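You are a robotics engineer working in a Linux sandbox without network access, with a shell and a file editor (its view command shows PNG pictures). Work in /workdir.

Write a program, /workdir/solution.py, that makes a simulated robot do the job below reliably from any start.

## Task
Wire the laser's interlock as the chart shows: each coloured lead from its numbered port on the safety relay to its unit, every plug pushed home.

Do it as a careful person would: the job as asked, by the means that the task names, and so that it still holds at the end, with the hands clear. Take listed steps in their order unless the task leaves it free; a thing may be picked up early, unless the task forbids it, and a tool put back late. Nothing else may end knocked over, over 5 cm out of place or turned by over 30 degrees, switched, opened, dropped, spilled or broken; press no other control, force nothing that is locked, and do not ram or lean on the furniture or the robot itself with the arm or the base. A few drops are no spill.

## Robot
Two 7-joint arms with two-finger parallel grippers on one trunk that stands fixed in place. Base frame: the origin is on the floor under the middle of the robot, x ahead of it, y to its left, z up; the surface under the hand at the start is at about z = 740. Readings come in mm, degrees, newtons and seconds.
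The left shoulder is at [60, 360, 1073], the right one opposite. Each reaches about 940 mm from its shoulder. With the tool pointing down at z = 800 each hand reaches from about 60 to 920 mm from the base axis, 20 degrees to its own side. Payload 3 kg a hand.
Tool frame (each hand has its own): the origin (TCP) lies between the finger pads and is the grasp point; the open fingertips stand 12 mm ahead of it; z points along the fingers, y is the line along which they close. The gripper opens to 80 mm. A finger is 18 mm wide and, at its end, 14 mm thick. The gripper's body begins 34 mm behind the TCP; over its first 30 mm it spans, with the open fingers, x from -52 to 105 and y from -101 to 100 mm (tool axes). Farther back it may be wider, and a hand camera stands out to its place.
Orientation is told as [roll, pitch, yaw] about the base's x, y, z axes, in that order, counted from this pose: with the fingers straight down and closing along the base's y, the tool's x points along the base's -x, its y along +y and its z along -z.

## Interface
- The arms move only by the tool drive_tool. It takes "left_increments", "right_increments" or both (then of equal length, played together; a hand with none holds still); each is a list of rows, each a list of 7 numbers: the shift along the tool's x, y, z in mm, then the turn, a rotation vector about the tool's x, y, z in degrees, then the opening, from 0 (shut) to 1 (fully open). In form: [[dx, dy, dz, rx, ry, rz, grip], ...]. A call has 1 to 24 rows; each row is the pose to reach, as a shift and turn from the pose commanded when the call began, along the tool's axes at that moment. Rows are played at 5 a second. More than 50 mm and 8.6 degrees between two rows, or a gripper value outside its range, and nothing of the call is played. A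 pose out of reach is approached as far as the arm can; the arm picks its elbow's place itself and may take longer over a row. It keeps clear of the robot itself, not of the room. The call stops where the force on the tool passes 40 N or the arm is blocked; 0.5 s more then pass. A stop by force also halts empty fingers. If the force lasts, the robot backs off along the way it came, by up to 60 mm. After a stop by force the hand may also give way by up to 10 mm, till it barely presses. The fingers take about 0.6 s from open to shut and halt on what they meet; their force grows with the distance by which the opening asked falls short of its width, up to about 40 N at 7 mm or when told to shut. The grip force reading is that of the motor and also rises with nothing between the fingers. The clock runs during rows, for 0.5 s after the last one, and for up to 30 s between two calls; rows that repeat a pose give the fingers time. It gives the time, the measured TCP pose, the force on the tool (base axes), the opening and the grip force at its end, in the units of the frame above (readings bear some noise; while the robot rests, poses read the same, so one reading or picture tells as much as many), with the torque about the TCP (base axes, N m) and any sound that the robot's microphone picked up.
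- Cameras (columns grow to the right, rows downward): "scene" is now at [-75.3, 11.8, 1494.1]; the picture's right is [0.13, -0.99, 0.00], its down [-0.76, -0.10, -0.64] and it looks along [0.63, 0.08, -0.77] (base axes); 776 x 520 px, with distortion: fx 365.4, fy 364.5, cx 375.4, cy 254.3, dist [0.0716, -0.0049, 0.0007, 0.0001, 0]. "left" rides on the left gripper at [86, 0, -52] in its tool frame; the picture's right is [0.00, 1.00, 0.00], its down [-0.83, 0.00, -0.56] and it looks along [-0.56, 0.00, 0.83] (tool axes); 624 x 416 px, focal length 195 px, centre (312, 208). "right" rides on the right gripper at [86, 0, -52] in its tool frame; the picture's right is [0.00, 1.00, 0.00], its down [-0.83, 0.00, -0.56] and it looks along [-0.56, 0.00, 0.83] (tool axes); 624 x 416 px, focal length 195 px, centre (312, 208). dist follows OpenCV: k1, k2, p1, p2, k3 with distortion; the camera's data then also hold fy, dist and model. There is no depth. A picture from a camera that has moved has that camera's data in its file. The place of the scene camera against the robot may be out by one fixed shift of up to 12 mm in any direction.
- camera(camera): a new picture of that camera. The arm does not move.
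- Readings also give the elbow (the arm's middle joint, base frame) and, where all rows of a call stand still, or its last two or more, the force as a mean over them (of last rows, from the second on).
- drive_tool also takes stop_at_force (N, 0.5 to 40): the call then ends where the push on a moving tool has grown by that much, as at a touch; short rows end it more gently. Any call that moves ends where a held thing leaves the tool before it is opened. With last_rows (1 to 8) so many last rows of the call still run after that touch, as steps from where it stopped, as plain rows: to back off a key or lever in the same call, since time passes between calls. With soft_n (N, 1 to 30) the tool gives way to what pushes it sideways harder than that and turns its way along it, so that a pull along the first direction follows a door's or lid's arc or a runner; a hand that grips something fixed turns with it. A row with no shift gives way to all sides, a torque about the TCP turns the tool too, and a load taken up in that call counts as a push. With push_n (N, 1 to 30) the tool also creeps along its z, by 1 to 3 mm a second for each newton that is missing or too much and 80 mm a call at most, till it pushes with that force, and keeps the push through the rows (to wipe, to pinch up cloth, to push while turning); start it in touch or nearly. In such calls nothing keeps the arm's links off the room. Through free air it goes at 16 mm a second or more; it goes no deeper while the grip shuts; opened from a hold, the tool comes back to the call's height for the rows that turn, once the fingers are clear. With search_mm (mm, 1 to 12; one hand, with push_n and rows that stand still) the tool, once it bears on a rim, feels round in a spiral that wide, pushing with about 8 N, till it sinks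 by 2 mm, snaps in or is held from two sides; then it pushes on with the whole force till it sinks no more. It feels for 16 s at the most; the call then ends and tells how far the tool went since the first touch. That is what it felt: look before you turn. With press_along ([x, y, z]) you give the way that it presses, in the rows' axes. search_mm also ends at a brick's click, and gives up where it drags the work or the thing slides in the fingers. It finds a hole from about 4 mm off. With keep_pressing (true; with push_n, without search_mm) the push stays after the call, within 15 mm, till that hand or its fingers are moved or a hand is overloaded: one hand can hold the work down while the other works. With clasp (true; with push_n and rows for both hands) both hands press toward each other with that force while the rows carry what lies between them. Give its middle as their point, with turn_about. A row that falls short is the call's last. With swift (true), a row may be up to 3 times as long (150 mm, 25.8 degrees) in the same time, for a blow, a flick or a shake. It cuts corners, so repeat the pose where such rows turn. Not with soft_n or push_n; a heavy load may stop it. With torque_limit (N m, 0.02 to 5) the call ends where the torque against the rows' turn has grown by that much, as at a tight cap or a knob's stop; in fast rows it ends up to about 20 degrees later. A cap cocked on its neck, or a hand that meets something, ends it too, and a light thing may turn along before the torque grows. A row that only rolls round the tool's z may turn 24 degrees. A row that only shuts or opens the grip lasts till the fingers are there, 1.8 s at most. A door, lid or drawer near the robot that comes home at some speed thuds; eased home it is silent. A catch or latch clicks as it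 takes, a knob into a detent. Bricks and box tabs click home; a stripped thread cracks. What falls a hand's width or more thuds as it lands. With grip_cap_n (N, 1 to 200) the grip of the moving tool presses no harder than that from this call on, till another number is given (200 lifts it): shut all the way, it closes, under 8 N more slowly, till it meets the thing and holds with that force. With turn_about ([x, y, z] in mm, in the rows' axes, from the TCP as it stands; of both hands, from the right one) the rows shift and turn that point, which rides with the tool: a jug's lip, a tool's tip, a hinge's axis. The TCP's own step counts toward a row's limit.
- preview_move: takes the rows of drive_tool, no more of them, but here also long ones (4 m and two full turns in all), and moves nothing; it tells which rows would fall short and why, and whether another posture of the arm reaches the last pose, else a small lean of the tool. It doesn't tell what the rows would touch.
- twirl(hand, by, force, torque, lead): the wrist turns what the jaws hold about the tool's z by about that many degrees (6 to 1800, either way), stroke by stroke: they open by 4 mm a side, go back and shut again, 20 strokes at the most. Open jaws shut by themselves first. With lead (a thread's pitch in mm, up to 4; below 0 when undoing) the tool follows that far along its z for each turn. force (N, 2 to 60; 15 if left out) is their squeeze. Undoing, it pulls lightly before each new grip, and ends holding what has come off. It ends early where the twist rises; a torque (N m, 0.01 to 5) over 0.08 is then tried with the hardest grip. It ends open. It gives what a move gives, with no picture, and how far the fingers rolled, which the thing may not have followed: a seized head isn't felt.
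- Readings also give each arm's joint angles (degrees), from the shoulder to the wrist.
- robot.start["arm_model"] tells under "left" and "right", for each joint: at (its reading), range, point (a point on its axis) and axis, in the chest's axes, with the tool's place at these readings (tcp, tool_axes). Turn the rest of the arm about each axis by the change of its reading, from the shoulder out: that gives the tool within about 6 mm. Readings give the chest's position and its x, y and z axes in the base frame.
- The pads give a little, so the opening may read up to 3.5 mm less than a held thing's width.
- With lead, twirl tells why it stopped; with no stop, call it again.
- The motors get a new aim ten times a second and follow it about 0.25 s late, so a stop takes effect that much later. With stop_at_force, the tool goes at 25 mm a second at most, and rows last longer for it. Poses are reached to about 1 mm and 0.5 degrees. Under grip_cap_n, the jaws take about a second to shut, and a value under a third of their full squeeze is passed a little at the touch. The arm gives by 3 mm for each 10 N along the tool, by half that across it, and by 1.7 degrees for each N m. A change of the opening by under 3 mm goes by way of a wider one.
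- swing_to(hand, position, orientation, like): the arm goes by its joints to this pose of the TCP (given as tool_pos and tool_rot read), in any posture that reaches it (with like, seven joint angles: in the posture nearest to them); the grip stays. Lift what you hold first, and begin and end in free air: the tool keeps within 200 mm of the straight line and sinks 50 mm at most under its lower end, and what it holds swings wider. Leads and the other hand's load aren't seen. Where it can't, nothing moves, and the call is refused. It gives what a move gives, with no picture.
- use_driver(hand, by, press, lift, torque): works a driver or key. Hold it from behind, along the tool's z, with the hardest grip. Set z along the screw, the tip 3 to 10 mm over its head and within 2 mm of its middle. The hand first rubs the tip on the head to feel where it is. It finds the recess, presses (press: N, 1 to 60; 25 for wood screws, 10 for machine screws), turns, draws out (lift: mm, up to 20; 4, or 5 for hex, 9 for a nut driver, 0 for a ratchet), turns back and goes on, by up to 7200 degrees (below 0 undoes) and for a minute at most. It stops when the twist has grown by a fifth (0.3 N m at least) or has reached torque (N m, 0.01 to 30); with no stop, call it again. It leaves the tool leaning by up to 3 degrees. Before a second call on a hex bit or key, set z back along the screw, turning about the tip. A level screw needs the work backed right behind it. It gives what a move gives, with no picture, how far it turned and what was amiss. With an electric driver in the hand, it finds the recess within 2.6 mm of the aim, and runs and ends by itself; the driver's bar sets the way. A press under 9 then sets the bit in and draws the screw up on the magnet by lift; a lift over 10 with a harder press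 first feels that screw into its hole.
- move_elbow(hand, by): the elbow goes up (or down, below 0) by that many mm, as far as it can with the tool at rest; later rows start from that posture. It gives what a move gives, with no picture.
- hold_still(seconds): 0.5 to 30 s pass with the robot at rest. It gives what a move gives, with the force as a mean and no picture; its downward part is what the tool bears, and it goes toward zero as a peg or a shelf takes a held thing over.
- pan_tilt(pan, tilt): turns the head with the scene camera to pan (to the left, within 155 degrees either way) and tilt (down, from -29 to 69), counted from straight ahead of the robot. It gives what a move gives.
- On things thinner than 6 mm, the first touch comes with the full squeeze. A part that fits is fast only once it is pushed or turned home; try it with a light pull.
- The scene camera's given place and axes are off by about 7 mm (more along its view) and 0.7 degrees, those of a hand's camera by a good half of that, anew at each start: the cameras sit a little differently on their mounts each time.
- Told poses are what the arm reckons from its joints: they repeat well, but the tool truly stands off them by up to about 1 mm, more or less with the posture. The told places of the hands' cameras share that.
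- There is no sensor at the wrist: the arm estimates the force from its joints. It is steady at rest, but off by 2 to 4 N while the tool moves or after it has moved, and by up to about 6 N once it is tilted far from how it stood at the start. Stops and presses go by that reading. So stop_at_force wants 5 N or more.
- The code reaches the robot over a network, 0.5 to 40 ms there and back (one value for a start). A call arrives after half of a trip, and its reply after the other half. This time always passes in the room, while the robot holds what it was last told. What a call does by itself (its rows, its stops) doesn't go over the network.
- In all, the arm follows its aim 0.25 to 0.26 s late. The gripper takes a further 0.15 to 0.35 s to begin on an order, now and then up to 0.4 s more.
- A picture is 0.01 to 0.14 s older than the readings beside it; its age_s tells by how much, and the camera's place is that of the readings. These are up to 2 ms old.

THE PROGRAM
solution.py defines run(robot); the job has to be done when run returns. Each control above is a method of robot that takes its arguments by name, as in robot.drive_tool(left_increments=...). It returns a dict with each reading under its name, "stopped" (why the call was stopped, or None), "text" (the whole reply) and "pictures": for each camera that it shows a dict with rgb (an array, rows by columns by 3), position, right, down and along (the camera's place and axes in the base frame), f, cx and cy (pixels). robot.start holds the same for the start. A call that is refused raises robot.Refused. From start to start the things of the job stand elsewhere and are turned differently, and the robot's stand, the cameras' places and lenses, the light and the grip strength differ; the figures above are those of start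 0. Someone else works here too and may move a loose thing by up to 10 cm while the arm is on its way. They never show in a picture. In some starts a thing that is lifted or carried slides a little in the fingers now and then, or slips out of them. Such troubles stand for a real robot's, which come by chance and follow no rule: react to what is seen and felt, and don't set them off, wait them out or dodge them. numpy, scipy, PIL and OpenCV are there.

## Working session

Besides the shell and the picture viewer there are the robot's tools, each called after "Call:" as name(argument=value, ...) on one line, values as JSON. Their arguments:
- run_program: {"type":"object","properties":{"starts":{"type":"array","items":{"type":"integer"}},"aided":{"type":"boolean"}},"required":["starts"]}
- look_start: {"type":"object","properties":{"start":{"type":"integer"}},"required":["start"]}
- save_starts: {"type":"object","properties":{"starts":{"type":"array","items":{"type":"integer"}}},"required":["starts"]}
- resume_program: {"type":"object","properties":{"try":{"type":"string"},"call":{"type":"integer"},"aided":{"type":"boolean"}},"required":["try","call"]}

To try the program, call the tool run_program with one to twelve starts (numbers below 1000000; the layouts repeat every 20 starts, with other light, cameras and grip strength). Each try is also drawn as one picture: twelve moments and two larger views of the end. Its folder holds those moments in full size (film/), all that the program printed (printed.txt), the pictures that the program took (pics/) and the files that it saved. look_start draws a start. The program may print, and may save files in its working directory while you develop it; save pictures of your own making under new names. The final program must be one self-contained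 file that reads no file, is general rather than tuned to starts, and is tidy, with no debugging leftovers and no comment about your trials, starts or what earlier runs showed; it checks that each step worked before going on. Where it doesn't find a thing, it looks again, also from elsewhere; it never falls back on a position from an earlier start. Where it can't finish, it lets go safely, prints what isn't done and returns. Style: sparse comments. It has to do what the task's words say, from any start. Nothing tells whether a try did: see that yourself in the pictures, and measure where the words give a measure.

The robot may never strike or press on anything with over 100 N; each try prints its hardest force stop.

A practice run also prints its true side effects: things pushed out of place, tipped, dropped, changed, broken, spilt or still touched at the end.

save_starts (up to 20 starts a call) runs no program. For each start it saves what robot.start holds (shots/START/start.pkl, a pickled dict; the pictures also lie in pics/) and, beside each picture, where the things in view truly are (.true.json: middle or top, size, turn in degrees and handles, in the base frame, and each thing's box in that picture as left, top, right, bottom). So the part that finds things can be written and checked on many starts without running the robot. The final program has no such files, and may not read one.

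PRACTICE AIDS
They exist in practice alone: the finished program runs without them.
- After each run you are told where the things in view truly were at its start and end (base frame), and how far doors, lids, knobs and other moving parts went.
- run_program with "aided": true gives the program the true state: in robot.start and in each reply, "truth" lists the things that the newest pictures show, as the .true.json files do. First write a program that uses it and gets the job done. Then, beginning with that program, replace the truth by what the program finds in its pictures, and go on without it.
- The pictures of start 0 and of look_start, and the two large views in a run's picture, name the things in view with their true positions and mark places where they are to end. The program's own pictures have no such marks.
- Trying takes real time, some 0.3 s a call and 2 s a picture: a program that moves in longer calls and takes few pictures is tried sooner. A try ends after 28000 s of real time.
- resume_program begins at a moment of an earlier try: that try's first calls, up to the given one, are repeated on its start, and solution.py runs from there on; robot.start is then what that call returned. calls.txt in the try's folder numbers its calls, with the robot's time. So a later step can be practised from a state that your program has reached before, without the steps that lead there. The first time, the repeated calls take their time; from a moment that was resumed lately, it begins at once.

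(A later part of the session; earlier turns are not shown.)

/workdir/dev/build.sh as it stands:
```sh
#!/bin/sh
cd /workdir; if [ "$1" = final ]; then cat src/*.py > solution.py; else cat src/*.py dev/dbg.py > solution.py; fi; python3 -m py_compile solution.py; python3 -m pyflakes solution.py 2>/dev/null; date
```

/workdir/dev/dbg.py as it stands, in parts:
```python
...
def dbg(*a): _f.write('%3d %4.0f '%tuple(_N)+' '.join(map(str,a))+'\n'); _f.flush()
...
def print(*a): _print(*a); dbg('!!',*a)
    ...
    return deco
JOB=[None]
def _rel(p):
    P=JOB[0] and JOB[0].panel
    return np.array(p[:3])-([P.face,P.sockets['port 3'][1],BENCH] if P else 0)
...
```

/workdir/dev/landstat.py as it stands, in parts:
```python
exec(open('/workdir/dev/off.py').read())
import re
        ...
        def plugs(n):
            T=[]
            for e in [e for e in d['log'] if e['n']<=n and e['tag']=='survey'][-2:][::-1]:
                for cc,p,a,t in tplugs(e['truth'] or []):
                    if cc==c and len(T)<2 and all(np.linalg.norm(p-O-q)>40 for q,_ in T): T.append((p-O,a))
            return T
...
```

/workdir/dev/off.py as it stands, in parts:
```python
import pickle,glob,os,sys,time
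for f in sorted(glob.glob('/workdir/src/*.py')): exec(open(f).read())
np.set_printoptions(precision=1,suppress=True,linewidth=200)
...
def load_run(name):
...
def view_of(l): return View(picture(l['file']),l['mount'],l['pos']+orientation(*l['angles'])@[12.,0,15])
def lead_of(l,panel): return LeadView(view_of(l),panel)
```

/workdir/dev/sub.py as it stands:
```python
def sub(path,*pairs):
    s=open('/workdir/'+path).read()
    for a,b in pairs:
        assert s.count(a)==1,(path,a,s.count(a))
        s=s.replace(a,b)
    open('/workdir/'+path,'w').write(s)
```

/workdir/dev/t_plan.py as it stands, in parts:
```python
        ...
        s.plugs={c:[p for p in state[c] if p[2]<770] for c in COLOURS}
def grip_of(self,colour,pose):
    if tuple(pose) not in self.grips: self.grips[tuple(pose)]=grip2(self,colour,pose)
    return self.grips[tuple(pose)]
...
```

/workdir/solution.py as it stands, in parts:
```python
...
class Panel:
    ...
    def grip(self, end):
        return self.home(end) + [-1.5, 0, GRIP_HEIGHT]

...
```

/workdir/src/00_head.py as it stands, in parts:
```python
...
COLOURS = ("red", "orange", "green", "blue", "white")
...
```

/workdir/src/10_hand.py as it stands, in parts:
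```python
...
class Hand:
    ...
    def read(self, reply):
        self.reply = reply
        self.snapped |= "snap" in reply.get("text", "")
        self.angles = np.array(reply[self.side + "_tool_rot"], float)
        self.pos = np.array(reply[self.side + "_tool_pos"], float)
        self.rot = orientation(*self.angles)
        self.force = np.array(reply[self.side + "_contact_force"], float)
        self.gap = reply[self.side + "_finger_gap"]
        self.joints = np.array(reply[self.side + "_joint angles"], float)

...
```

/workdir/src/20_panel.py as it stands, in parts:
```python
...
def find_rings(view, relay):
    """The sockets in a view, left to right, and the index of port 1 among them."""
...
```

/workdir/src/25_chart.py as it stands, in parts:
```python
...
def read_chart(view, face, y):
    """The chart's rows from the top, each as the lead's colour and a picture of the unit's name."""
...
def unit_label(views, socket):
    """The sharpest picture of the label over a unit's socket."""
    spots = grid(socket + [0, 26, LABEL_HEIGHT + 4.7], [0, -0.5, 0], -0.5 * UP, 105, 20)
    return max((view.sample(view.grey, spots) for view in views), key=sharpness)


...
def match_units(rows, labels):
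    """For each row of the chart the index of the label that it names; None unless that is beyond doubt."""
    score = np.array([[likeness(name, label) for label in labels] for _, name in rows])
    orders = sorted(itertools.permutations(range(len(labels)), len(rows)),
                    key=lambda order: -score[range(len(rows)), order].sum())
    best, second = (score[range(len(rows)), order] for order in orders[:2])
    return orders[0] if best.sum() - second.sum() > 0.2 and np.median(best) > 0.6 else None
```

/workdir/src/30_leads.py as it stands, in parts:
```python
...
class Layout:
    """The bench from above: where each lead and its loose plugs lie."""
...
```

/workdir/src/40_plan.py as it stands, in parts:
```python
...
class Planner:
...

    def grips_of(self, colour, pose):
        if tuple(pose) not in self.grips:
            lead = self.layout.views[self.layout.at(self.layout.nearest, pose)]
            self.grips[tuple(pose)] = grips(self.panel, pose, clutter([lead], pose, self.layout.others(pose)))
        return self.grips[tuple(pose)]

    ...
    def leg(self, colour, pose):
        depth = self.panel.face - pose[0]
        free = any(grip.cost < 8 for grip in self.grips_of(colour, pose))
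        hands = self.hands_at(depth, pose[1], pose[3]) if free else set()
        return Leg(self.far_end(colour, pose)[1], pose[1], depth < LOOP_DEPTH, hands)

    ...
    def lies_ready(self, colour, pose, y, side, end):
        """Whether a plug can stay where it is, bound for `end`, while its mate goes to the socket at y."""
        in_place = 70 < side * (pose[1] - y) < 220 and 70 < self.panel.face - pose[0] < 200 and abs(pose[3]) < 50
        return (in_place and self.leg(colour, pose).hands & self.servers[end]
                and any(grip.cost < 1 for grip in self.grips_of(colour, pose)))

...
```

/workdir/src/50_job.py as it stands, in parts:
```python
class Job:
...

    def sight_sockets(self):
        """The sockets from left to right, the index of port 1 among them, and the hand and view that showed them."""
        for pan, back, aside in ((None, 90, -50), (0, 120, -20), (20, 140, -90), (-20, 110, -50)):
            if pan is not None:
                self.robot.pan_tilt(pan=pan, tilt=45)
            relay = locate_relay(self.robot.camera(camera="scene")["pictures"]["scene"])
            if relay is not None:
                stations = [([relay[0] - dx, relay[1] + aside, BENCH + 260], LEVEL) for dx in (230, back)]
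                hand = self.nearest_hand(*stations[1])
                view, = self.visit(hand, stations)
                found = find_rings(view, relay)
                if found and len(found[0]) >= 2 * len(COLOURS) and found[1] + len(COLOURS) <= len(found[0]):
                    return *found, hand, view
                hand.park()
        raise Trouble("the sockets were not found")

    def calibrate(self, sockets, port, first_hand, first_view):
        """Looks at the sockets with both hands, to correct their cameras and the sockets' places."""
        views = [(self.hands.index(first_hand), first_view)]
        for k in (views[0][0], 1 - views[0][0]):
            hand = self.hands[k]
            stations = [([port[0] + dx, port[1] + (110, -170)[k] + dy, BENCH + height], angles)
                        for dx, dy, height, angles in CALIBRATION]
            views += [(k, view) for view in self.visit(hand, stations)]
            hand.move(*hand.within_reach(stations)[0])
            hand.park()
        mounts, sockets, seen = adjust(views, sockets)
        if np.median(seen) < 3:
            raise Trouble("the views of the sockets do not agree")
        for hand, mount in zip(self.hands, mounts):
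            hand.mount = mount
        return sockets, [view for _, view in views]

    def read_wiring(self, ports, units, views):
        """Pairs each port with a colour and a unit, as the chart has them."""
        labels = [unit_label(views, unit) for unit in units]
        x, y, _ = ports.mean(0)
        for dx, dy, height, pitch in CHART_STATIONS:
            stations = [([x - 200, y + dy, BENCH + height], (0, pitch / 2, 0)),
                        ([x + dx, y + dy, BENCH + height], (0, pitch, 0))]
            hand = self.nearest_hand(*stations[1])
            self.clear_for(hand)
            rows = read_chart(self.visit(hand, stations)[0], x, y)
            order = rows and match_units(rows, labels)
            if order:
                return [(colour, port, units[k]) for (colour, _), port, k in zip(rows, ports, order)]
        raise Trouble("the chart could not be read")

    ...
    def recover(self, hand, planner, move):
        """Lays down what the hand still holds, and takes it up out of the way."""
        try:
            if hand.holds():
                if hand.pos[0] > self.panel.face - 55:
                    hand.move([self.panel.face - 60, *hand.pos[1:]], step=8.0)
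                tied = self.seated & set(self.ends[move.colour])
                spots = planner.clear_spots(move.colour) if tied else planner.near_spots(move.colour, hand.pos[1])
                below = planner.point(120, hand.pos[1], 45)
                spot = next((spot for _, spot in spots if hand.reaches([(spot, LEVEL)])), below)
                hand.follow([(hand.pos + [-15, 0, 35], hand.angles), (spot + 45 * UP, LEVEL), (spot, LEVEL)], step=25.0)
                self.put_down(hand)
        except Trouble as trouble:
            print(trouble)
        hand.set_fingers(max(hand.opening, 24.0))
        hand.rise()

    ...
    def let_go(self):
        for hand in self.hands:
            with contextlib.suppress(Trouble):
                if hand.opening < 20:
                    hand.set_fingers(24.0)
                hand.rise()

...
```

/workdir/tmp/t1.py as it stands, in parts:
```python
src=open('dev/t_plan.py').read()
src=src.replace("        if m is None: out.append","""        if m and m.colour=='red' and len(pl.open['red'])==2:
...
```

```bash
cd /workdir; cat > tmp/t5.py <<'E'
import sys
src=open('/workdir/dev/off.py').read()
if sys.argv[1]=='old': src=src.replace('/workdir/src/*.py','/workdir/tmp/src_before/*.py')
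exec(src)
ENDS={'green':[1,'DOOR'],'red':['STOP',2],'orange':[3,'BEACON'],'white':['KEY',4],'blue':[5,'SHUTTER']}
for r in ('023_start2','022_start47','023_start17'):
    log,P=load_run(r); S=[l for l in log if l['tag']=='survey']
    for k in range(0,len(S)-1,6):
        lay=Layout([lead_of(l,P) for l in S[k:k+2]],P,{c:set(e)&S[k]['seated'] for c,e in ENDS.items()})
        print(r,k,[np.round(lay.plugs[c],2).tolist() for c in COLOURS],[int(lay.cables[c].sum()) for c in COLOURS],sorted((a,b) for a,b,_ in lay.crossings))
    V=[view_of(l) for l in log if l['tag'] in('sight_sockets','calibrate')]; ch=[view_of(l) for l in log if l['tag']=='read_wiring'][0]
    rows=read_chart(ch,P.face,P.sockets[3][1]); labels=[unit_label(V,P.sockets[e]) for e in ('DOOR','STOP','BEACON','KEY','SHUTTER')]
    print([c for c,_ in rows],match_units(rows,labels),[round(float(l.sum())) for l in labels])
    f=find_rings(V[0],np.array([P.face,P.sockets[3][1]])); print(f[0].round(1).tolist(),f[1])
E
python3 tmp/t5.py old > tmp/o1.txt & python3 tmp/t5.py new > tmp/o2.txt; wait; cmp tmp/o1.txt tmp/o2.txt && echo identical; wc -l tmp/o2.txt; tail -2 tmp/o2.txt | cut -c1-200
```

```text
identical
24 tmp/o2.txt
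['green', 'red', 'orange', 'white', 'blue'] (0, 1, 2, 3, 4) [322218, 339612, 298725, 408648, 311157]
[[645.1, 460.4, 780.0], [645.1, 365.4, 780.0], [644.1, 269.4, 780.0], [644.1, 232.4, 780.0], [644.1, 195.4, 780.0], [643.1, 159.4, 780.0], [643.1, 122.4, 780.0], [643.1, 28.4, 780.0], [642.1, -64.6, 7
```

```bash
cd /workdir; python3 - <<'E'
exec(open('dev/sub.py').read())
sub('src/10_hand.py',("""        self.force = np.array(reply[self.side + "_contact_force"], float)
""",""))
s=open('src/40_plan.py').read().replace('grips_of(self, colour, pose)','grips_of(self, pose)').replace('grips_of(colour, pose)','grips_of(pose)')
s=s.replace("""        return (in_place and self.leg(colour, pose).hands & self.servers[end]
                and any(grip.cost < 1 for grip in self.grips_of(pose)))""","""        return (in_place and self.leg(colour, pose).hands & self.servers[end]
                and any(grip.cost < 1 for grip in self.grips_of(pose)))""")
open('src/40_plan.py','w').write(s)
sub('src/50_job.py',("""            except Trouble as trouble:
                print(trouble)
                self.let_go()
""","""            except (Trouble, ValueError) as trouble:
                print(trouble)
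                self.let_go()
"""))
sub('dev/dbg.py',("JOB=[None]\n","JOB=[None]\nHand.force=property(lambda s:np.array(s.reply[s.side+'_contact_force'],float))\n"))
sub('dev/t_plan.py',("def grip_of(self,colour,pose):","def grip_of(self,pose,colour=None):"))
E
dev/build.sh final; python3 dev/lint.py; python3 dev/t_plan.py 3 9; wc solution.py; grep -n '#' solution.py; md5sum solution.py
```

```text
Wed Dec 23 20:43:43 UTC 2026
unused globals ['run']
unused attrs set()
3 695 95 Lr^50/100>(513) Rw^50/100>4 Lw-KE Rg^50/100>(-407) Rb^50/120>SH Rb-5 Rg^85/60>DO Rg-1 Lr^50/120>2 Lr-ST!3 Lo^85/80>BE Ro-3 6s
9 745 -5 Rw^50/100>(-287) Rg^50/100>(-667) Rb^50/100>5 Rb-SH Rg^50/100>DO Rg-1 Lo^85/100>3 Ro-BE!3 Lr^50/100>ST Lr-2 Rw^85/80>4 Rw-KE 5s
 1504  9501 78921 solution.py
14:# The parts, in mm. A plug's steps are (from, to, radius), counted from its tip; hues are (middle, spread, strength).
26:# The robot.
38:# Where the hands look from, relative to the relay and the row of boxes.
45:# Moves and their costs. A depth is a distance from the boxes' face toward the robot.
683:    least = 0.64 if colour == "white" else 0.7  # a white plug's shaded side looks like the bench
b05b0f0a5de879f24547698689900636  solution.py
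```

Call:
run_program(starts=[100,101,102,103,104,105,106])

```text
start 100: the program ran to its end; ended at 694 s after 439 calls; force stops 0; side effects: none; picture: runs/024_start100/film.png
truly, at the start (base frame, mm): green lead middle [382.0, -32.0, 743.0]; green plug middle [502.0, 11.0, 747.0], turned -98.0 degrees; green plug middle [485.0, -107.0, 747.0], turned -98.0 degrees; red lead middle [435.0, 242.0, 743.0]; red plug middle [527.0, 331.0, 747.0], turned -74.0 degrees; red plug middle [561.0, 216.0, 747.0], turned -74.0 degrees; orange lead middle [372.0, 377.0, 742.0]; orange plug middle [499.0, 397.0, 747.0], turned -109.0 degrees; orange plug middle [460.0, 284.0, 747.0], turned -109.0 degrees; white lead middle [476.0, -218.0, 743.0]; white plug middle [593.0, -165.0, 747.0], turned -93.0 degrees; white plug middle [586.0, -285.0, 747.0], turned -93.0 degrees; blue lead middle [471.0, 79.0, 743.0]; blue plug middle [580.0, 142.0, 747.0], turned -86.0 degrees; blue plug middle [589.0, 23.0, 747.0], turned -86.0 degrees
truly, at the end (base frame, mm): green lead middle [534.0, 96.0, 757.0]; green plug middle [629.0, 219.0, 779.0], turned -89.0 degrees; green plug middle [629.0, -25.0, 780.0], turned -90.0 degrees; red lead middle [531.0, 296.0, 759.0]; red plug middle [629.0, 410.0, 780.0], turned -90.0 degrees; red plug middle [629.0, 182.0, 780.0], turned -90.0 degrees; orange lead middle [538.0, 14.0, 761.0]; orange plug middle [629.0, 145.0, 779.0], turned -89.0 degrees; orange plug middle [629.0, -120.0, 780.0], turned -90.0 degrees; white lead middle [527.0, 211.0, 759.0]; white plug middle [629.0, 315.0, 780.0], turned -90.0 degrees; white plug middle [629.0, 108.0, 780.0], turned -91.0 degrees; blue lead middle [547.0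, -71.0, 760.0]; blue plug middle [629.0, 71.0, 780.0], turned -90.0 degrees; blue plug middle [629.0, -215.0, 780.0], turned -91.0 degrees
All leads are wired as the chart shows.

start 101: the program ran to its end; ended at 678 s after 436 calls; force stops 0; side effects: none; picture: runs/024_start101/film.png
truly, at the start (base frame, mm): green lead middle [512.0, -9.0, 744.0]; green plug middle [635.0, -20.0, 748.0], turned -122.0 degrees; green plug middle [581.0, -118.0, 747.0], turned -123.0 degrees; red lead middle [529.0, 112.0, 746.0]; red plug middle [573.0, 224.0, 747.0], turned -56.0 degrees; red plug middle [676.0, 115.0, 747.0], turned -70.0 degrees; orange lead middle [520.0, 394.0, 743.0]; orange plug middle [603.0, 492.0, 747.0], turned -68.0 degrees; orange plug middle [648.0, 380.0, 747.0], turned -68.0 degrees; white lead middle [627.0, -273.0, 743.0]; white plug middle [712.0, -176.0, 747.0], turned -69.0 degrees; white plug middle [754.0, -289.0, 747.0], turned -69.0 degrees; blue lead middle [532.0, 106.0, 744.0]; blue plug middle [657.0, 162.0, 747.0], turned -89.0 degrees; blue plug middle [633.0, 46.0, 747.0], turned -89.0 degrees
truly, at the end (base frame, mm): green lead middle [634.0, 98.0, 760.0]; green plug middle [729.0, 219.0, 780.0], turned -90.0 degrees; green plug middle [729.0, -24.0, 780.0], turned -91.0 degrees; red lead middle [631.0, 296.0, 758.0]; red plug middle [729.0, 410.0, 780.0], turned -89.0 degrees; red plug middle [729.0, 182.0, 780.0], turned -90.0 degrees; orange lead middle [638.0, 15.0, 761.0]; orange plug middle [729.0, 145.0, 780.0], turned -90.0 degrees; orange plug middle [729.0, -120.0, 779.0], turned -90.0 degrees; white lead middle [627.0, 213.0, 758.0]; white plug middle [729.0, 315.0, 780.0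], turned -90.0 degrees; white plug middle [729.0, 108.0, 780.0], turned -90.0 degrees; blue lead middle [647.0, -72.0, 758.0]; blue plug middle [729.0, 71.0, 780.0], turned -89.0 degrees; blue plug middle [730.0, -215.0, 780.0], turned -90.0 degrees
All leads are wired as the chart shows.

start 102: the program ran to its end; ended at 695 s after 427 calls; force stops 0; side effects: none; picture: runs/024_start102/film.png
truly, at the start (base frame, mm): green lead middle [334.0, 28.0, 744.0]; green plug middle [454.0, 74.0, 747.0], turned -97.0 degrees; green plug middle [439.0, -45.0, 747.0], turned -97.0 degrees; red lead middle [409.0, 237.0, 743.0]; red plug middle [510.0, 316.0, 747.0], turned -80.0 degrees; red plug middle [531.0, 198.0, 747.0], turned -80.0 degrees; orange lead middle [430.0, 504.0, 743.0]; orange plug middle [558.0, 504.0, 747.0], turned -118.0 degrees; orange plug middle [501.0, 398.0, 747.0], turned -118.0 degrees; white lead middle [332.0, -272.0, 743.0]; white plug middle [427.0, -186.0, 747.0], turned -76.0 degrees; white plug middle [457.0, -302.0, 747.0], turned -76.0 degrees; blue lead middle [403.0, 90.0, 743.0]; blue plug middle [514.0, 154.0, 747.0], turned -88.0 degrees; blue plug middle [519.0, 34.0, 747.0], turned -88.0 degrees
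truly, at the end (base frame, mm): green lead middle [484.0, 97.0, 759.0]; green plug middle [579.0, 219.0, 780.0], turned -90.0 degrees; green plug middle [579.0, -25.0, 780.0], turned -90.0 degrees; red lead middle [481.0, 295.0, 759.0]; red plug middle [579.0, 410.0, 780.0], turned -90.0 degrees; red plug middle [579.0, 182.0, 780.0], turned -90.0 degrees; orange lead middle [488.0, 14.0, 761.0]; orange plug middle [579.0, 145.0, 779.0], turned -90.0 degrees; orange plug middle [580.0, -120.0, 780.0], turned -90.0 degrees; white lead middle [477.0, 211.0, 761.0]; white plug middle [579.0, 315.0, 780.0], turned -90.0 degrees; white plug middle [579.0, 108.0, 781.0], turned -89.0 degrees; blue lead middle [497.0, -72.0, 759.0]; blue plug middle [579.0, 71.0, 780.0], turned -90.0 degrees; blue plug middle [580.0, -215.0, 780.0], turned -90.0 degrees
All leads are wired as the chart shows.

start 103: the program ran to its end; ended at 782 s after 491 calls; force stops 0; side effects: none; picture: runs/024_start103/film.png
truly, at the start (base frame, mm): green lead middle [524.0, -115.0, 743.0]; green plug middle [637.0, -55.0, 747.0], turned -90.0 degrees; green plug middle [637.0, -175.0, 747.0], turned -90.0 degrees; red lead middle [489.0, 181.0, 743.0]; red plug middle [587.0, 264.0, 747.0], turned -78.0 degrees; red plug middle [613.0, 147.0, 747.0], turned -78.0 degrees; orange lead middle [430.0, 325.0, 743.0]; orange plug middle [558.0, 331.0, 747.0], turned -115.0 degrees; orange plug middle [507.0, 222.0, 747.0], turned -115.0 degrees; white lead middle [546.0, -349.0, 743.0]; white plug middle [630.0, -252.0, 747.0], turned -69.0 degrees; white plug middle [673.0, -364.0, 747.0], turned -69.0 degrees; blue lead middle [534.0, 29.0, 743.0]; blue plug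 middle [640.0, 102.0, 747.0], turned -83.0 degrees; blue plug middle [654.0, -17.0, 747.0], turned -83.0 degrees
truly, at the end (base frame, mm): green lead middle [584.0, 47.0, 757.0]; green plug middle [679.0, 169.0, 780.0], turned -90.0 degrees; green plug middle [679.0, -75.0, 780.0], turned -90.0 degrees; red lead middle [581.0, 245.0, 759.0]; red plug middle [679.0, 360.0, 780.0], turned -90.0 degrees; red plug middle [679.0, 132.0, 780.0], turned -90.0 degrees; orange lead middle [588.0, -37.0, 760.0]; orange plug middle [679.0, 95.0, 780.0], turned -90.0 degrees; orange plug middle [680.0, -170.0, 780.0], turned -90.0 degrees; white lead middle [576.0, 160.0, 761.0]; white plug middle [679.0, 265.0, 780.0], turned -89.0 degrees; white plug middle [679.0, 58.0, 780.0], turned -90.0 degrees; blue lead middle [595.0, -121.0, 765.0]; blue plug middle [679.0, 21.0, 780.0], turned -90.0 degrees; blue plug middle [680.0, -265.0, 780.0], turned -91.0 degrees
the plug fell out of its socket
All leads are wired as the chart shows.

start 104: the program ran to its end; ended at 674 s after 434 calls; force stops 0; side effects: none; picture: runs/024_start104/film.png
truly, at the start (base frame, mm): green lead middle [524.0, -184.0, 744.0]; green plug middle [590.0, -73.0, 748.0], turned -58.0 degrees; green plug middle [652.0, -177.0, 747.0], turned -59.0 degrees; red lead middle [566.0, 148.0, 743.0]; red plug middle [690.0, 182.0, 747.0], turned -102.0 degrees; red plug middle [664.0, 65.0, 747.0], turned -102.0 degrees; orange lead middle [510.0, 287.0, 743.0]; orange plug middle [625.0, 344.0, 747.0], turned -92.0 degrees; orange plug middle [621.0, 224.0, 747.0], turned -92.0 degrees; white lead middle [536.0, -360.0, 743.0]; white plug middle [655.0, -312.0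, 747.0], turned -96.0 degrees; white plug middle [643.0, -431.0, 747.0], turned -96.0 degrees; blue lead middle [572.0, -61.0, 743.0]; blue plug middle [676.0, 13.0, 747.0], turned -83.0 degrees; blue plug middle [692.0, -106.0, 747.0], turned -83.0 degrees
truly, at the end (base frame, mm): green lead middle [634.0, -53.0, 759.0]; green plug middle [729.0, 69.0, 780.0], turned -90.0 degrees; green plug middle [729.0, -175.0, 780.0], turned -90.0 degrees; red lead middle [631.0, 145.0, 759.0]; red plug middle [729.0, 260.0, 780.0], turned -90.0 degrees; red plug middle [729.0, 32.0, 780.0], turned -90.0 degrees; orange lead middle [638.0, -138.0, 760.0]; orange plug middle [729.0, -5.0, 779.0], turned -89.0 degrees; orange plug middle [729.0, -270.0, 779.0], turned -90.0 degrees; white lead middle [627.0, 60.0, 760.0]; white plug middle [729.0, 165.0, 780.0], turned -90.0 degrees; white plug middle [729.0, -42.0, 780.0], turned -90.0 degrees; blue lead middle [647.0, -222.0, 759.0]; blue plug middle [729.0, -79.0, 780.0], turned -90.0 degrees; blue plug middle [729.0, -365.0, 780.0], turned -91.0 degrees
All leads are wired as the chart shows.

start 105: the program ran to its end; ended at 734 s after 468 calls; force stops 0; side effects: none; picture: runs/024_start105/film.png
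truly, at the start (base frame, mm): green lead middle [416.0, -128.0, 742.0]; green plug middle [535.0, -72.0, 747.0], turned -91.0 degrees; green plug middle [522.0, -197.0, 747.0], turned -95.0 degrees; red lead middle [443.0, 53.0, 745.0]; red plug middle [573.0, 81.0, 747.0], turned -104.0 degrees; red plug middle [528.0, -47.0, 748.0], turned -113.0 degrees; orange lead middle [489.0, 239.0, 743.0]; orange plug middle [618.0, 239.0, 747.0], turned -118.0 degrees; orange plug middle [562.0, 133.0, 747.0], turned -118.0 degrees; white lead middle [439.0, -428.0, 743.0]; white plug middle [529.0, -338.0, 747.0], turned -73.0 degrees; white plug middle [564.0, -452.0, 747.0], turned -73.0 degrees; blue lead middle [499.0, -48.0, 744.0]; blue plug middle [609.0, 18.0, 747.0], turned -87.0 degrees; blue plug middle [615.0, -102.0, 747.0], turned -87.0 degrees
truly, at the end (base frame, mm): green lead middle [584.0, -53.0, 758.0]; green plug middle [679.0, 69.0, 780.0], turned -90.0 degrees; green plug middle [680.0, -175.0, 780.0], turned -90.0 degrees; red lead middle [581.0, 145.0, 759.0]; red plug middle [679.0, 260.0, 780.0], turned -90.0 degrees; red plug middle [679.0, 32.0, 780.0], turned -90.0 degrees; orange lead middle [588.0, -135.0, 763.0]; orange plug middle [679.0, -5.0, 780.0], turned -90.0 degrees; orange plug middle [680.0, -270.0, 780.0], turned -90.0 degrees; white lead middle [577.0, 62.0, 759.0]; white plug middle [679.0, 165.0, 780.0], turned -90.0 degrees; white plug middle [680.0, -42.0, 780.0], turned -90.0 degrees; blue lead middle [596.0, -221.0, 763.0]; blue plug middle [679.0, -79.0, 780.0], turned -89.0 degrees; blue plug middle [680.0, -365.0, 780.0], turned -90.0 degrees
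All leads are wired as the chart shows.

start 106: the program ran to its end; ended at 696 s after 439 calls; force stops 0; side effects: none; picture: runs/024_start106/film.png
truly, at the start (base frame, mm): green lead middle [421.0, -53.0, 742.0]; green plug middle [541.0, -9.0, 747.0], turned -98.0 degrees; green plug middle [525.0, -128.0, 747.0], turned -98.0 degrees; red lead middle [523.0, 169.0, 743.0]; red plug middle [636.0, 229.0, 747.0], turned -90.0 degrees; red plug middle [636.0, 109.0, 747.0], turned -90.0 degrees; orange lead middle [477.0, 269.0, 745.0]; orange plug middle [603.0, 298.0, 747.0], turned -104.0 degrees; orange plug middle [571.0, 181.0, 747.0], turned -106.0 degrees; white lead middle [454.0, -372.0, 743.0]; white plug middle [549.0, -287.0, 747.0], turned -76.0 degrees; white plug middle [578.0, -403.0, 747.0], turned -76.0 degrees; blue lead middle [507.0, -8.0, 744.0]; blue plug middle [617.0, 58.0, 747.0], turned -87.0 degrees; blue plug middle [623.0, -62.0, 747.0], turned -87.0 degrees
truly, at the end (base frame, mm): green lead middle [584.0, -3.0, 758.0]; green plug middle [679.0, 119.0, 780.0], turned -90.0 degrees; green plug middle [680.0, -125.0, 780.0], turned -90.0 degrees; red lead middle [581.0, 195.0, 759.0]; red plug middle [679.0, 310.0, 780.0], turned -90.0 degrees; red plug middle [679.0, 82.0, 780.0], turned -90.0 degrees; orange lead middle [589.0, -87.0, 760.0]; orange plug middle [679.0, 45.0, 780.0], turned -90.0 degrees; orange plug middle [680.0, -220.0, 780.0], turned -90.0 degrees; white lead middle [576.0, 111.0, 761.0]; white plug middle [679.0, 215.0, 779.0], turned -90.0 degrees; white plug middle [679.0, 8.0, 780.0], turned -90.0 degrees; blue lead middle [596.0, -172.0, 764.0]; blue plug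 middle [679.0, -29.0, 780.0], turned -90.0 degrees; blue plug middle [680.0, -315.0, 780.0], turned -90.0 degrees
All leads are wired as the chart shows.
```

```bash
cd /workdir; md5sum solution.py; wc -l solution.py; ls runs | tail -20; cat runs/024_start103/printed.txt; ls runs/024_start103 runs/024_start103/film; ls runs/024_start103/pics | wc -l
```

```text
b05b0f0a5de879f24547698689900636  solution.py
1504 solution.py
022_start47
022_start48
022_start51
022_start52
022_start56
023_start1
023_start13
023_start14
023_start15
023_start17
023_start18
023_start2
023_start4
024_start100
024_start101
024_start102
024_start103
024_start104
024_start105
024_start106
the plug fell out of its socket
All leads are wired as the chart shows.
runs/024_start103:
calls.txt
film
film.png
pics
printed.txt
solution.py

runs/024_start103/film:
00_0s.png
01_28s.png
02_51s.png
03_85s.png
04_126s.png
05_183s.png
06_233s.png
07_331s.png
08_459s.png
09_601s.png
10_670s.png
11_782s.png
180
```

```bash
cd /workdir; cat src/50_job.py
```

```text
class Job:
    def __init__(self, robot):
        self.robot = robot
        self.hands = [Hand(robot, "left"), Hand(robot, "right")]
        self.panel, self.ends = None, {}
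        self.seated, self.pushed_again, self.failures = set(), set(), []
        self.parks, self.detours = Counter(), Counter()

    def nearest_hand(self, pos, angles):
        return min(self.hands, key=lambda hand: hand.arm.stretch(np.asarray(pos, float), angles))

    def visit(self, hand, stations):
        """Takes an open hand through the stations, or as near as it reaches; gives a view from all but the first."""
        stations = hand.within_reach(stations)
        hand.opening = 80.0
        hand.rise()
        hand.begin(stations)
        views = []
        for station in stations[1:]:
            hand.move(*station)
            views.append(hand.look())
        return views

    def sight_sockets(self):
        """The sockets from left to right, the index of port 1 among them, and the hand and view that showed them."""
        for pan, back, aside in ((None, 90, -50), (0, 120, -20), (20, 140, -90), (-20, 110, -50)):
            if pan is not None:
                self.robot.pan_tilt(pan=pan, tilt=45)
            relay = locate_relay(self.robot.camera(camera="scene")["pictures"]["scene"])
            if relay is not None:
                stations = [([relay[0] - dx, relay[1] + aside, BENCH + 260], LEVEL) for dx in (230, back)]
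                hand = self.nearest_hand(*stations[1])
                view, = self.visit(hand, stations)
                found = find_rings(view, relay)
                if found and len(found[0]) >= 2 * len(COLOURS) and found[1] + len(COLOURS) <= len(found[0]):
                    return *found, hand, view
                hand.park()
        raise Trouble("the sockets were not found")

    def calibrate(self, sockets, port, first_hand, first_view):
        """Looks at the sockets with both hands, to correct their cameras and the sockets' places."""
        views = [(self.hands.index(first_hand), first_view)]
        for k in (views[0][0], 1 - views[0][0]):
            hand = self.hands[k]
            stations = [([port[0] + dx, port[1] + (110, -170)[k] + dy, BENCH + height], angles)
                        for dx, dy, height, angles in CALIBRATION]
            views += [(k, view) for view in self.visit(hand, stations)]
            hand.move(*hand.within_reach(stations)[0])
            hand.park()
        mounts, sockets, seen = adjust(views, sockets)
        if np.median(seen) < 3:
            raise Trouble("the views of the sockets do not agree")
        for hand, mount in zip(self.hands, mounts):
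            hand.mount = mount
        return sockets, [view for _, view in views]

    def read_wiring(self, ports, units, views):
        """Pairs each port with a colour and a unit, as the chart has them."""
        labels = [unit_label(views, unit) for unit in units]
        x, y, _ = ports.mean(0)
        for dx, dy, height, pitch in CHART_STATIONS:
            stations = [([x - 200, y + dy, BENCH + height], (0, pitch / 2, 0)),
                        ([x + dx, y + dy, BENCH + height], (0, pitch, 0))]
            hand = self.nearest_hand(*stations[1])
            self.clear_for(hand)
            rows = read_chart(self.visit(hand, stations)[0], x, y)
            order = rows and match_units(rows, labels)
            if order:
                return [(colour, port, units[k]) for (colour, _), port, k in zip(rows, ports, order)]
        raise Trouble("the chart could not be read")

    def find_panel(self):
        for hand in self.hands:
            hand.park()
        sockets, first, hand, view = self.sight_sockets()
        ports = first + np.arange(len(COLOURS))
        sockets, views = self.calibrate(sockets, sockets[ports].mean(0), hand, view)
        wiring = self.read_wiring(sockets[ports], np.delete(sockets, ports, 0), views)
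        places, ends = {}, {}
        for number, (colour, port, unit) in enumerate(wiring, 1):
            pair = {f"port {number}": port, f"unit of port {number}": unit}
            places.update(pair)
            ends[colour] = sorted(pair, key=lambda end: -pair[end][1])
        self.panel, self.ends = Panel(places), ends

    def look(self, hand):
        return LeadView(hand.look(), self.panel)

    def survey(self, aside, depth, height, pitch):
        views = []
        for hand in sorted(self.hands, key=lambda hand: abs(hand.pos[1] - self.panel.middle)):
            y = self.panel.middle + aside * np.sign(hand.rest[0][1])
            view, = self.visit(hand, [([self.panel.standoff, y, BENCH + 240], (0, 5, 0)),
                                      ([self.panel.face - depth, y, BENCH + height], (0, pitch, 0))])
            views.append(LeadView(view, self.panel))
        return Layout(views, self.panel, {colour: self.seated & set(ends) for colour, ends in self.ends.items()})

    def clear_for(self, hand):
        for other in self.hands:
            if other is not hand and np.linalg.norm(other.pos - other.rest[0]) > 20:
                other.park()

    def failed(self, colour, pose):
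        return sum(colour == other and np.linalg.norm(place - pose[:2]) < 15 for other, place in self.failures)

    def take(self, move, layout):
        """Grips a plug and returns how far behind its tip the fingers hold it."""
        hand, colour, stations = move.hand, move.colour, stations_of(self.panel, move)
        hand.begin(stations)
        views = []
        for station in stations[1:3]:
            hand.move(*station)
            views.append(self.look(hand))
        pose, match = fit_plug(views, colour, move.pose, [0, 1, 2, 3, 4], (6.0, 2.5, 1.2))
        if match < 0.72 or np.linalg.norm(pose[:2] - move.pose[:2]) > 30:
            raise Trouble(f"the {colour} plug is not where it was")
        obstacles = clutter(views, pose, layout.others(move.pose))
        options = grips(self.panel, settled(pose), obstacles)
        options = [grip for grip in options if hand.reaches([(grip.pos, grip.angles)])]
        if not options or (options[0].cost > move.grip.cost + 6 and not self.failed(colour, pose)):
            raise Trouble(f"no room for the fingers at the {colour} plug")
        grip = min(options, key=lambda option: option.cost + abs(wrap(option.angles[2] - move.grip.angles[2])) / 15)
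        hand.opening = grip.opening
        hand.move(grip.pos + 55 * UP, grip.angles)
        checked, match = fit_plug(views + [self.look(hand)], colour, settled(pose), [0, 1, 2, 3, 4])
        if match < 0.72 or np.linalg.norm(checked[:2] - pose[:2]) > 7:
            raise Trouble(f"the {colour} plug has moved")
        pose = settled(checked)
        goal = pose[:3] - grip.back * heading(pose[3], pose[4]) + GRIP_HEIGHT * UP
        droop = np.clip(-pose[4], 0, min(self.panel.gap(goal, grip.angles[2]) - 3, 14))
        angles = (0, GRIP_PITCH + max(droop, 0), grip.angles[2])
        hand.move(goal + 19 * UP, angles, step=20.0)
        hand.feel(goal, angles, 3.5, 8)
        if hand.pos[2] > goal[2] + 4:
            raise Trouble(f"a finger met something beside the {colour} plug")
        if not hand.grasp(PLUG_GAP):
            raise Trouble(f"missed the {colour} plug")
        ahead, aside = along_and_across(obstacles - pose[:2], pose[3])
        pin_under_cable = np.any((abs(ahead - 26) < 18) & (abs(aside) < 17))
        if pin_under_cable:
            hand.move(hand.pos + 4 * UP - 30 * heading(pose[3]), step=10.0)
        return GRIP_BACK + grip.back

    def take_cable(self, move):
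        hand, grip = move.hand, move.grip
        hand.opening = grip.opening
        hand.begin(stations_of(self.panel, move))
        hand.follow([(grip.pos + 60 * UP, grip.angles), (grip.pos + 20 * UP, grip.angles, 20.0)])
        if hand.feel(grip.pos, grip.angles, 3.0, 6) and hand.pos[2] > grip.pos[2] + 2:
            raise Trouble(f"a finger met something beside the {move.colour} cable")
        if not hand.grasp(CABLE_GAP):
            raise Trouble(f"missed the {move.colour} cable")

    def take_seated(self, hand, end, grip, way_on=()):
        places = [self.panel.standoff, grip[1], BENCH + 240], grip + [-20, 0, 100], grip + 25 * UP
        stations = [(place, LEVEL) for place in places]
        hand.opening = 23.0
        hand.rise()
        hand.begin([*stations, (grip, LEVEL), *way_on])
        hand.follow(stations[1:], step=25.0)
        if hand.feel(grip, LEVEL, 3.5, 8):
            raise Trouble(f"no room for the fingers at the {end}")
        if not hand.grasp(PLUG_GAP):
            raise Trouble(f"missed the plug at the {end}")

    def pick_up(self, move, layout):
        """Takes hold of the lead as the move has it; returns how far behind its tip a plug is held."""
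        self.clear_for(move.hand)
        if not move.source:
            return self.take(move, layout)
        self.detours[move.colour] += 1
        if move.source == CABLE:
            return self.take_cable(move)
        self.take_seated(move.hand, move.source, move.grip.pos, [stage[:2] for stage in move.route])
        self.seated.discard(move.source)
        move.hand.move(move.hand.pos - [35, 0, 0], step=5.0)
        return GRIP_BACK + move.grip.back

    def carry(self, hand, route):
        for rows, stages in itertools.groupby(route, key=lambda stage: stage.rows):
            if rows:
                for stage in stages:
                    hand.glide(stage.pos, rows)
            else:
                hand.follow(list(stages))
            if not hand.holds():
                raise Trouble("the lead slipped out of the fingers")

    def held_height(self, hand, colour, back):
        """How much too high the held plug sits, from its upper outline between the pads; 0 if unclear."""
        lead = self.look(hand)
        pose = np.r_[hand.pos + [back - GRIP_BACK, 0, -GRIP_HEIGHT], 0, 0]
        for _ in range(2):
            offset = lead.place - pose[:3]
            crossing = offset - lead.rays * offset[0] / np.maximum(lead.rays[..., :1], 1e-3)
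            lead.open = (abs(crossing[..., 1]) < 6) & (crossing[..., 2] > 1.5)
            pose, match = fit_plug([lead], colour, pose, [1, 2], (2.0, 0.7))
        return pose[2] - hand.pos[2] + GRIP_HEIGHT + 0.5 if match > 0.88 else 0.0

    def seat(self, hand, colour, end, back):
        socket = self.panel.sockets[end]
        height = self.held_height(hand, colour, back)
        if abs(height) > 7:
            raise Trouble(f"the {colour} plug sits badly in the fingers")
        mouth = socket + [-back, 0, GRIP_HEIGHT - 0.7 * height]
        for attempt, nudge in enumerate((0, 0, 4, -4)):
            hand.move(mouth + [-11, 0, nudge], LEVEL, step=20.0)
            hand.snapped = False
            hand.feel(mouth + [SEATED_DEPTH + 5, 0, nudge], LEVEL, 2.0, 8)
            touch = hand.pos[0]
            if attempt or touch < mouth[0] + 2:
                hand.press(12, search_mm=4)
            reached = self.push(hand)
            if not hand.holds():
                raise Trouble(f"the {colour} plug slipped out of the fingers")
            if hand.snapped or reached[0] > max(touch + 3, mouth[0] + 7):
                if not hand.snapped:
                    self.straighten(hand, [reached[0] - 2, reached[1], socket[2] + GRIP_HEIGHT])
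                return self.release(hand, end)
            hand.move(hand.pos - [12, 0, 0], step=4.0)
        raise Trouble(f"the {colour} plug did not go into the {end}")

    def push(self, hand):
        """Pushes the held plug as far as it goes and eases off; returns how far the hand got."""
        hand.press(22)
        reached = hand.pos
        hand.press(5)
        return reached

    def straighten(self, hand, grip):
        """Lets a plug that jams in its socket right itself, grips it anew and pushes again."""
        hand.set_fingers(23.0)
        hand.move(grip, LEVEL)
        if not hand.grasp(PLUG_GAP):
            raise Trouble("the plug fell out of its socket")
        self.push(hand)

    def release(self, hand, end):
        hand.set_fingers(24.0)
        self.seated.add(end)
        hand.withdraw(120)

    def put_down(self, hand):
        hand.feel([*hand.pos[:2], BENCH + BODY_RADIUS + GRIP_HEIGHT + 0.7], hand.angles, 4.0, 8)
        hand.set_fingers(26.0)
        hand.withdraw(80)

    def recover(self, hand, planner, move):
        """Lays down what the hand still holds, and takes it up out of the way."""
        try:
            if hand.holds():
                if hand.pos[0] > self.panel.face - 55:
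                    hand.move([self.panel.face - 60, *hand.pos[1:]], step=8.0)
                tied = self.seated & set(self.ends[move.colour])
                spots = planner.clear_spots(move.colour) if tied else planner.near_spots(move.colour, hand.pos[1])
                below = planner.point(120, hand.pos[1], 45)
                spot = next((spot for _, spot in spots if hand.reaches([(spot, LEVEL)])), below)
                hand.follow([(hand.pos + [-15, 0, 35], hand.angles), (spot + 45 * UP, LEVEL), (spot, LEVEL)], step=25.0)
                self.put_down(hand)
        except Trouble as trouble:
            print(trouble)
        hand.set_fingers(max(hand.opening, 24.0))
        hand.rise()

    def perform(self, move, planner):
        hand, at_socket = move.hand, move.source in self.panel.sockets
        self.pushed_again.clear()
        try:
            back = self.pick_up(move, planner.layout)
            self.carry(hand, [Stage(hand.pos + 25 * UP, hand.angles)] + move.route[1:])
            if move.socket:
                at_socket = True
                self.seat(hand, move.colour, move.socket, back)
            else:
                self.parks[move.colour] += 1
                self.put_down(hand)
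        except Trouble as trouble:
            print(trouble)
            self.failures.append((move.colour, move.pose[:2]))
            self.recover(hand, planner, move)
            if at_socket:
                self.verify([move.colour])

    def inspect(self, todo, depth, aside):
        """Looks down on these sockets; returns how far the right plug stands proud in each that has it."""
        todo, proud = sorted(todo, key=lambda end: -self.panel.sockets[end][1]), {}
        while todo:
            group = [end for end in todo if self.panel.sockets[todo[0]][1] - self.panel.sockets[end][1] < 200]
            todo = todo[len(group):]
            y = (self.panel.sockets[group[0]][1] + self.panel.sockets[group[-1]][1]) / 2 + aside
            stations = [([self.panel.standoff, y, BENCH + 240], DOWNWARD),
                        ([self.panel.face - depth, y, BENCH + 165], DOWNWARD)]
            hand = self.nearest_hand(*stations[1])
            self.clear_for(hand)
            lead = LeadView(self.visit(hand, stations)[0], self.panel)
            found = {}
            for end in group:
                home = self.panel.home(end)
                pose, match = fit_plug([lead], self.colour_at(end), [*home - [2, 0, 0], 0, 0], [0, 1], (3.0, 1.2))
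                out, off, _ = home - pose[:3]
                if match > 0.72 and abs(off) < 4 and -4 < out < SEATED_DEPTH:
                    found[end] = standing_proud(lead.view, self.panel.sockets[end] - [0, off, 0], out - 0.6)
            camera_error = np.clip(np.median(list(found.values())), 0, DOUBTFUL) if len(found) > 2 else 0.0
            proud.update({end: out - camera_error for end, out in found.items()})
        return proud

    def colour_at(self, end):
        return next(colour for colour, ends in self.ends.items() if end in ends)

    def push_again(self, end, proud):
        grip = self.panel.grip(end) - [proud, 0, 0]
        hand = self.nearest_hand(grip, LEVEL)
        self.clear_for(hand)
        self.pushed_again.add(end)
        self.take_seated(hand, end, grip)
        self.push(hand)
        self.release(hand, end)

    def verify(self, colours):
        """Brings the record of seated plugs into line with the pictures, and pushes again any that may stand proud."""
        ends = [end for colour in colours for end in self.ends[colour]]
        proud = self.inspect(ends, 20, 0)
        proud.update(self.inspect([end for end in ends if end in self.seated and end not in proud], 40, 25))
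        self.seated = (self.seated - set(ends)) | {end for end in proud if proud[end] <= PROUD}
        slack = [end for end in proud if proud[end] > (PROUD if end in self.pushed_again else DOUBTFUL)]
        for end in slack:
            self.push_again(end, proud[end])
        return len(proud) == len(ends) and not slack

    def advance(self):
        """Makes one move, but looks from elsewhere first if only a detour is in sight; tells whether it found one."""
        for look, station in enumerate(SURVEYS + SURVEYS[:1]):
            planner = Planner(self, self.survey(*station))
            move = planner.best()
            if move and (not move.source or look == len(SURVEYS)):
                self.perform(move, planner)
                return True
        return False

    def let_go(self):
        for hand in self.hands:
            with contextlib.suppress(Trouble):
                if hand.opening < 20:
                    hand.set_fingers(24.0)
                hand.rise()

    def wire(self):
        idle = 0
        for _ in range(MOST_STEPS):
            try:
                if not self.panel:
                    self.find_panel()
                if len(self.seated) < len(self.panel.sockets) and self.advance():
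                    idle = 0
                    continue
                if self.verify(COLOURS):
                    return
            except (Trouble, ValueError) as trouble:
                print(trouble)
                self.let_go()
            idle += 1
            if idle > 3:
                return

    def report(self):
        missing = [f"{colour} plug to {end}" for colour, ends in self.ends.items()
                   for end in ends if end not in self.seated]
        if not self.ends:
            print("Not done: no lead is wired.")
        else:
            print("Not done: " + ", ".join(missing) if missing else "All leads are wired as the chart shows.")


def run(robot):
    job = Job(robot)
    try:
        job.wire()
    finally:
        job.let_go()
        for hand in job.hands:
            with contextlib.suppress(Trouble):
                hand.park()
        job.report()
```

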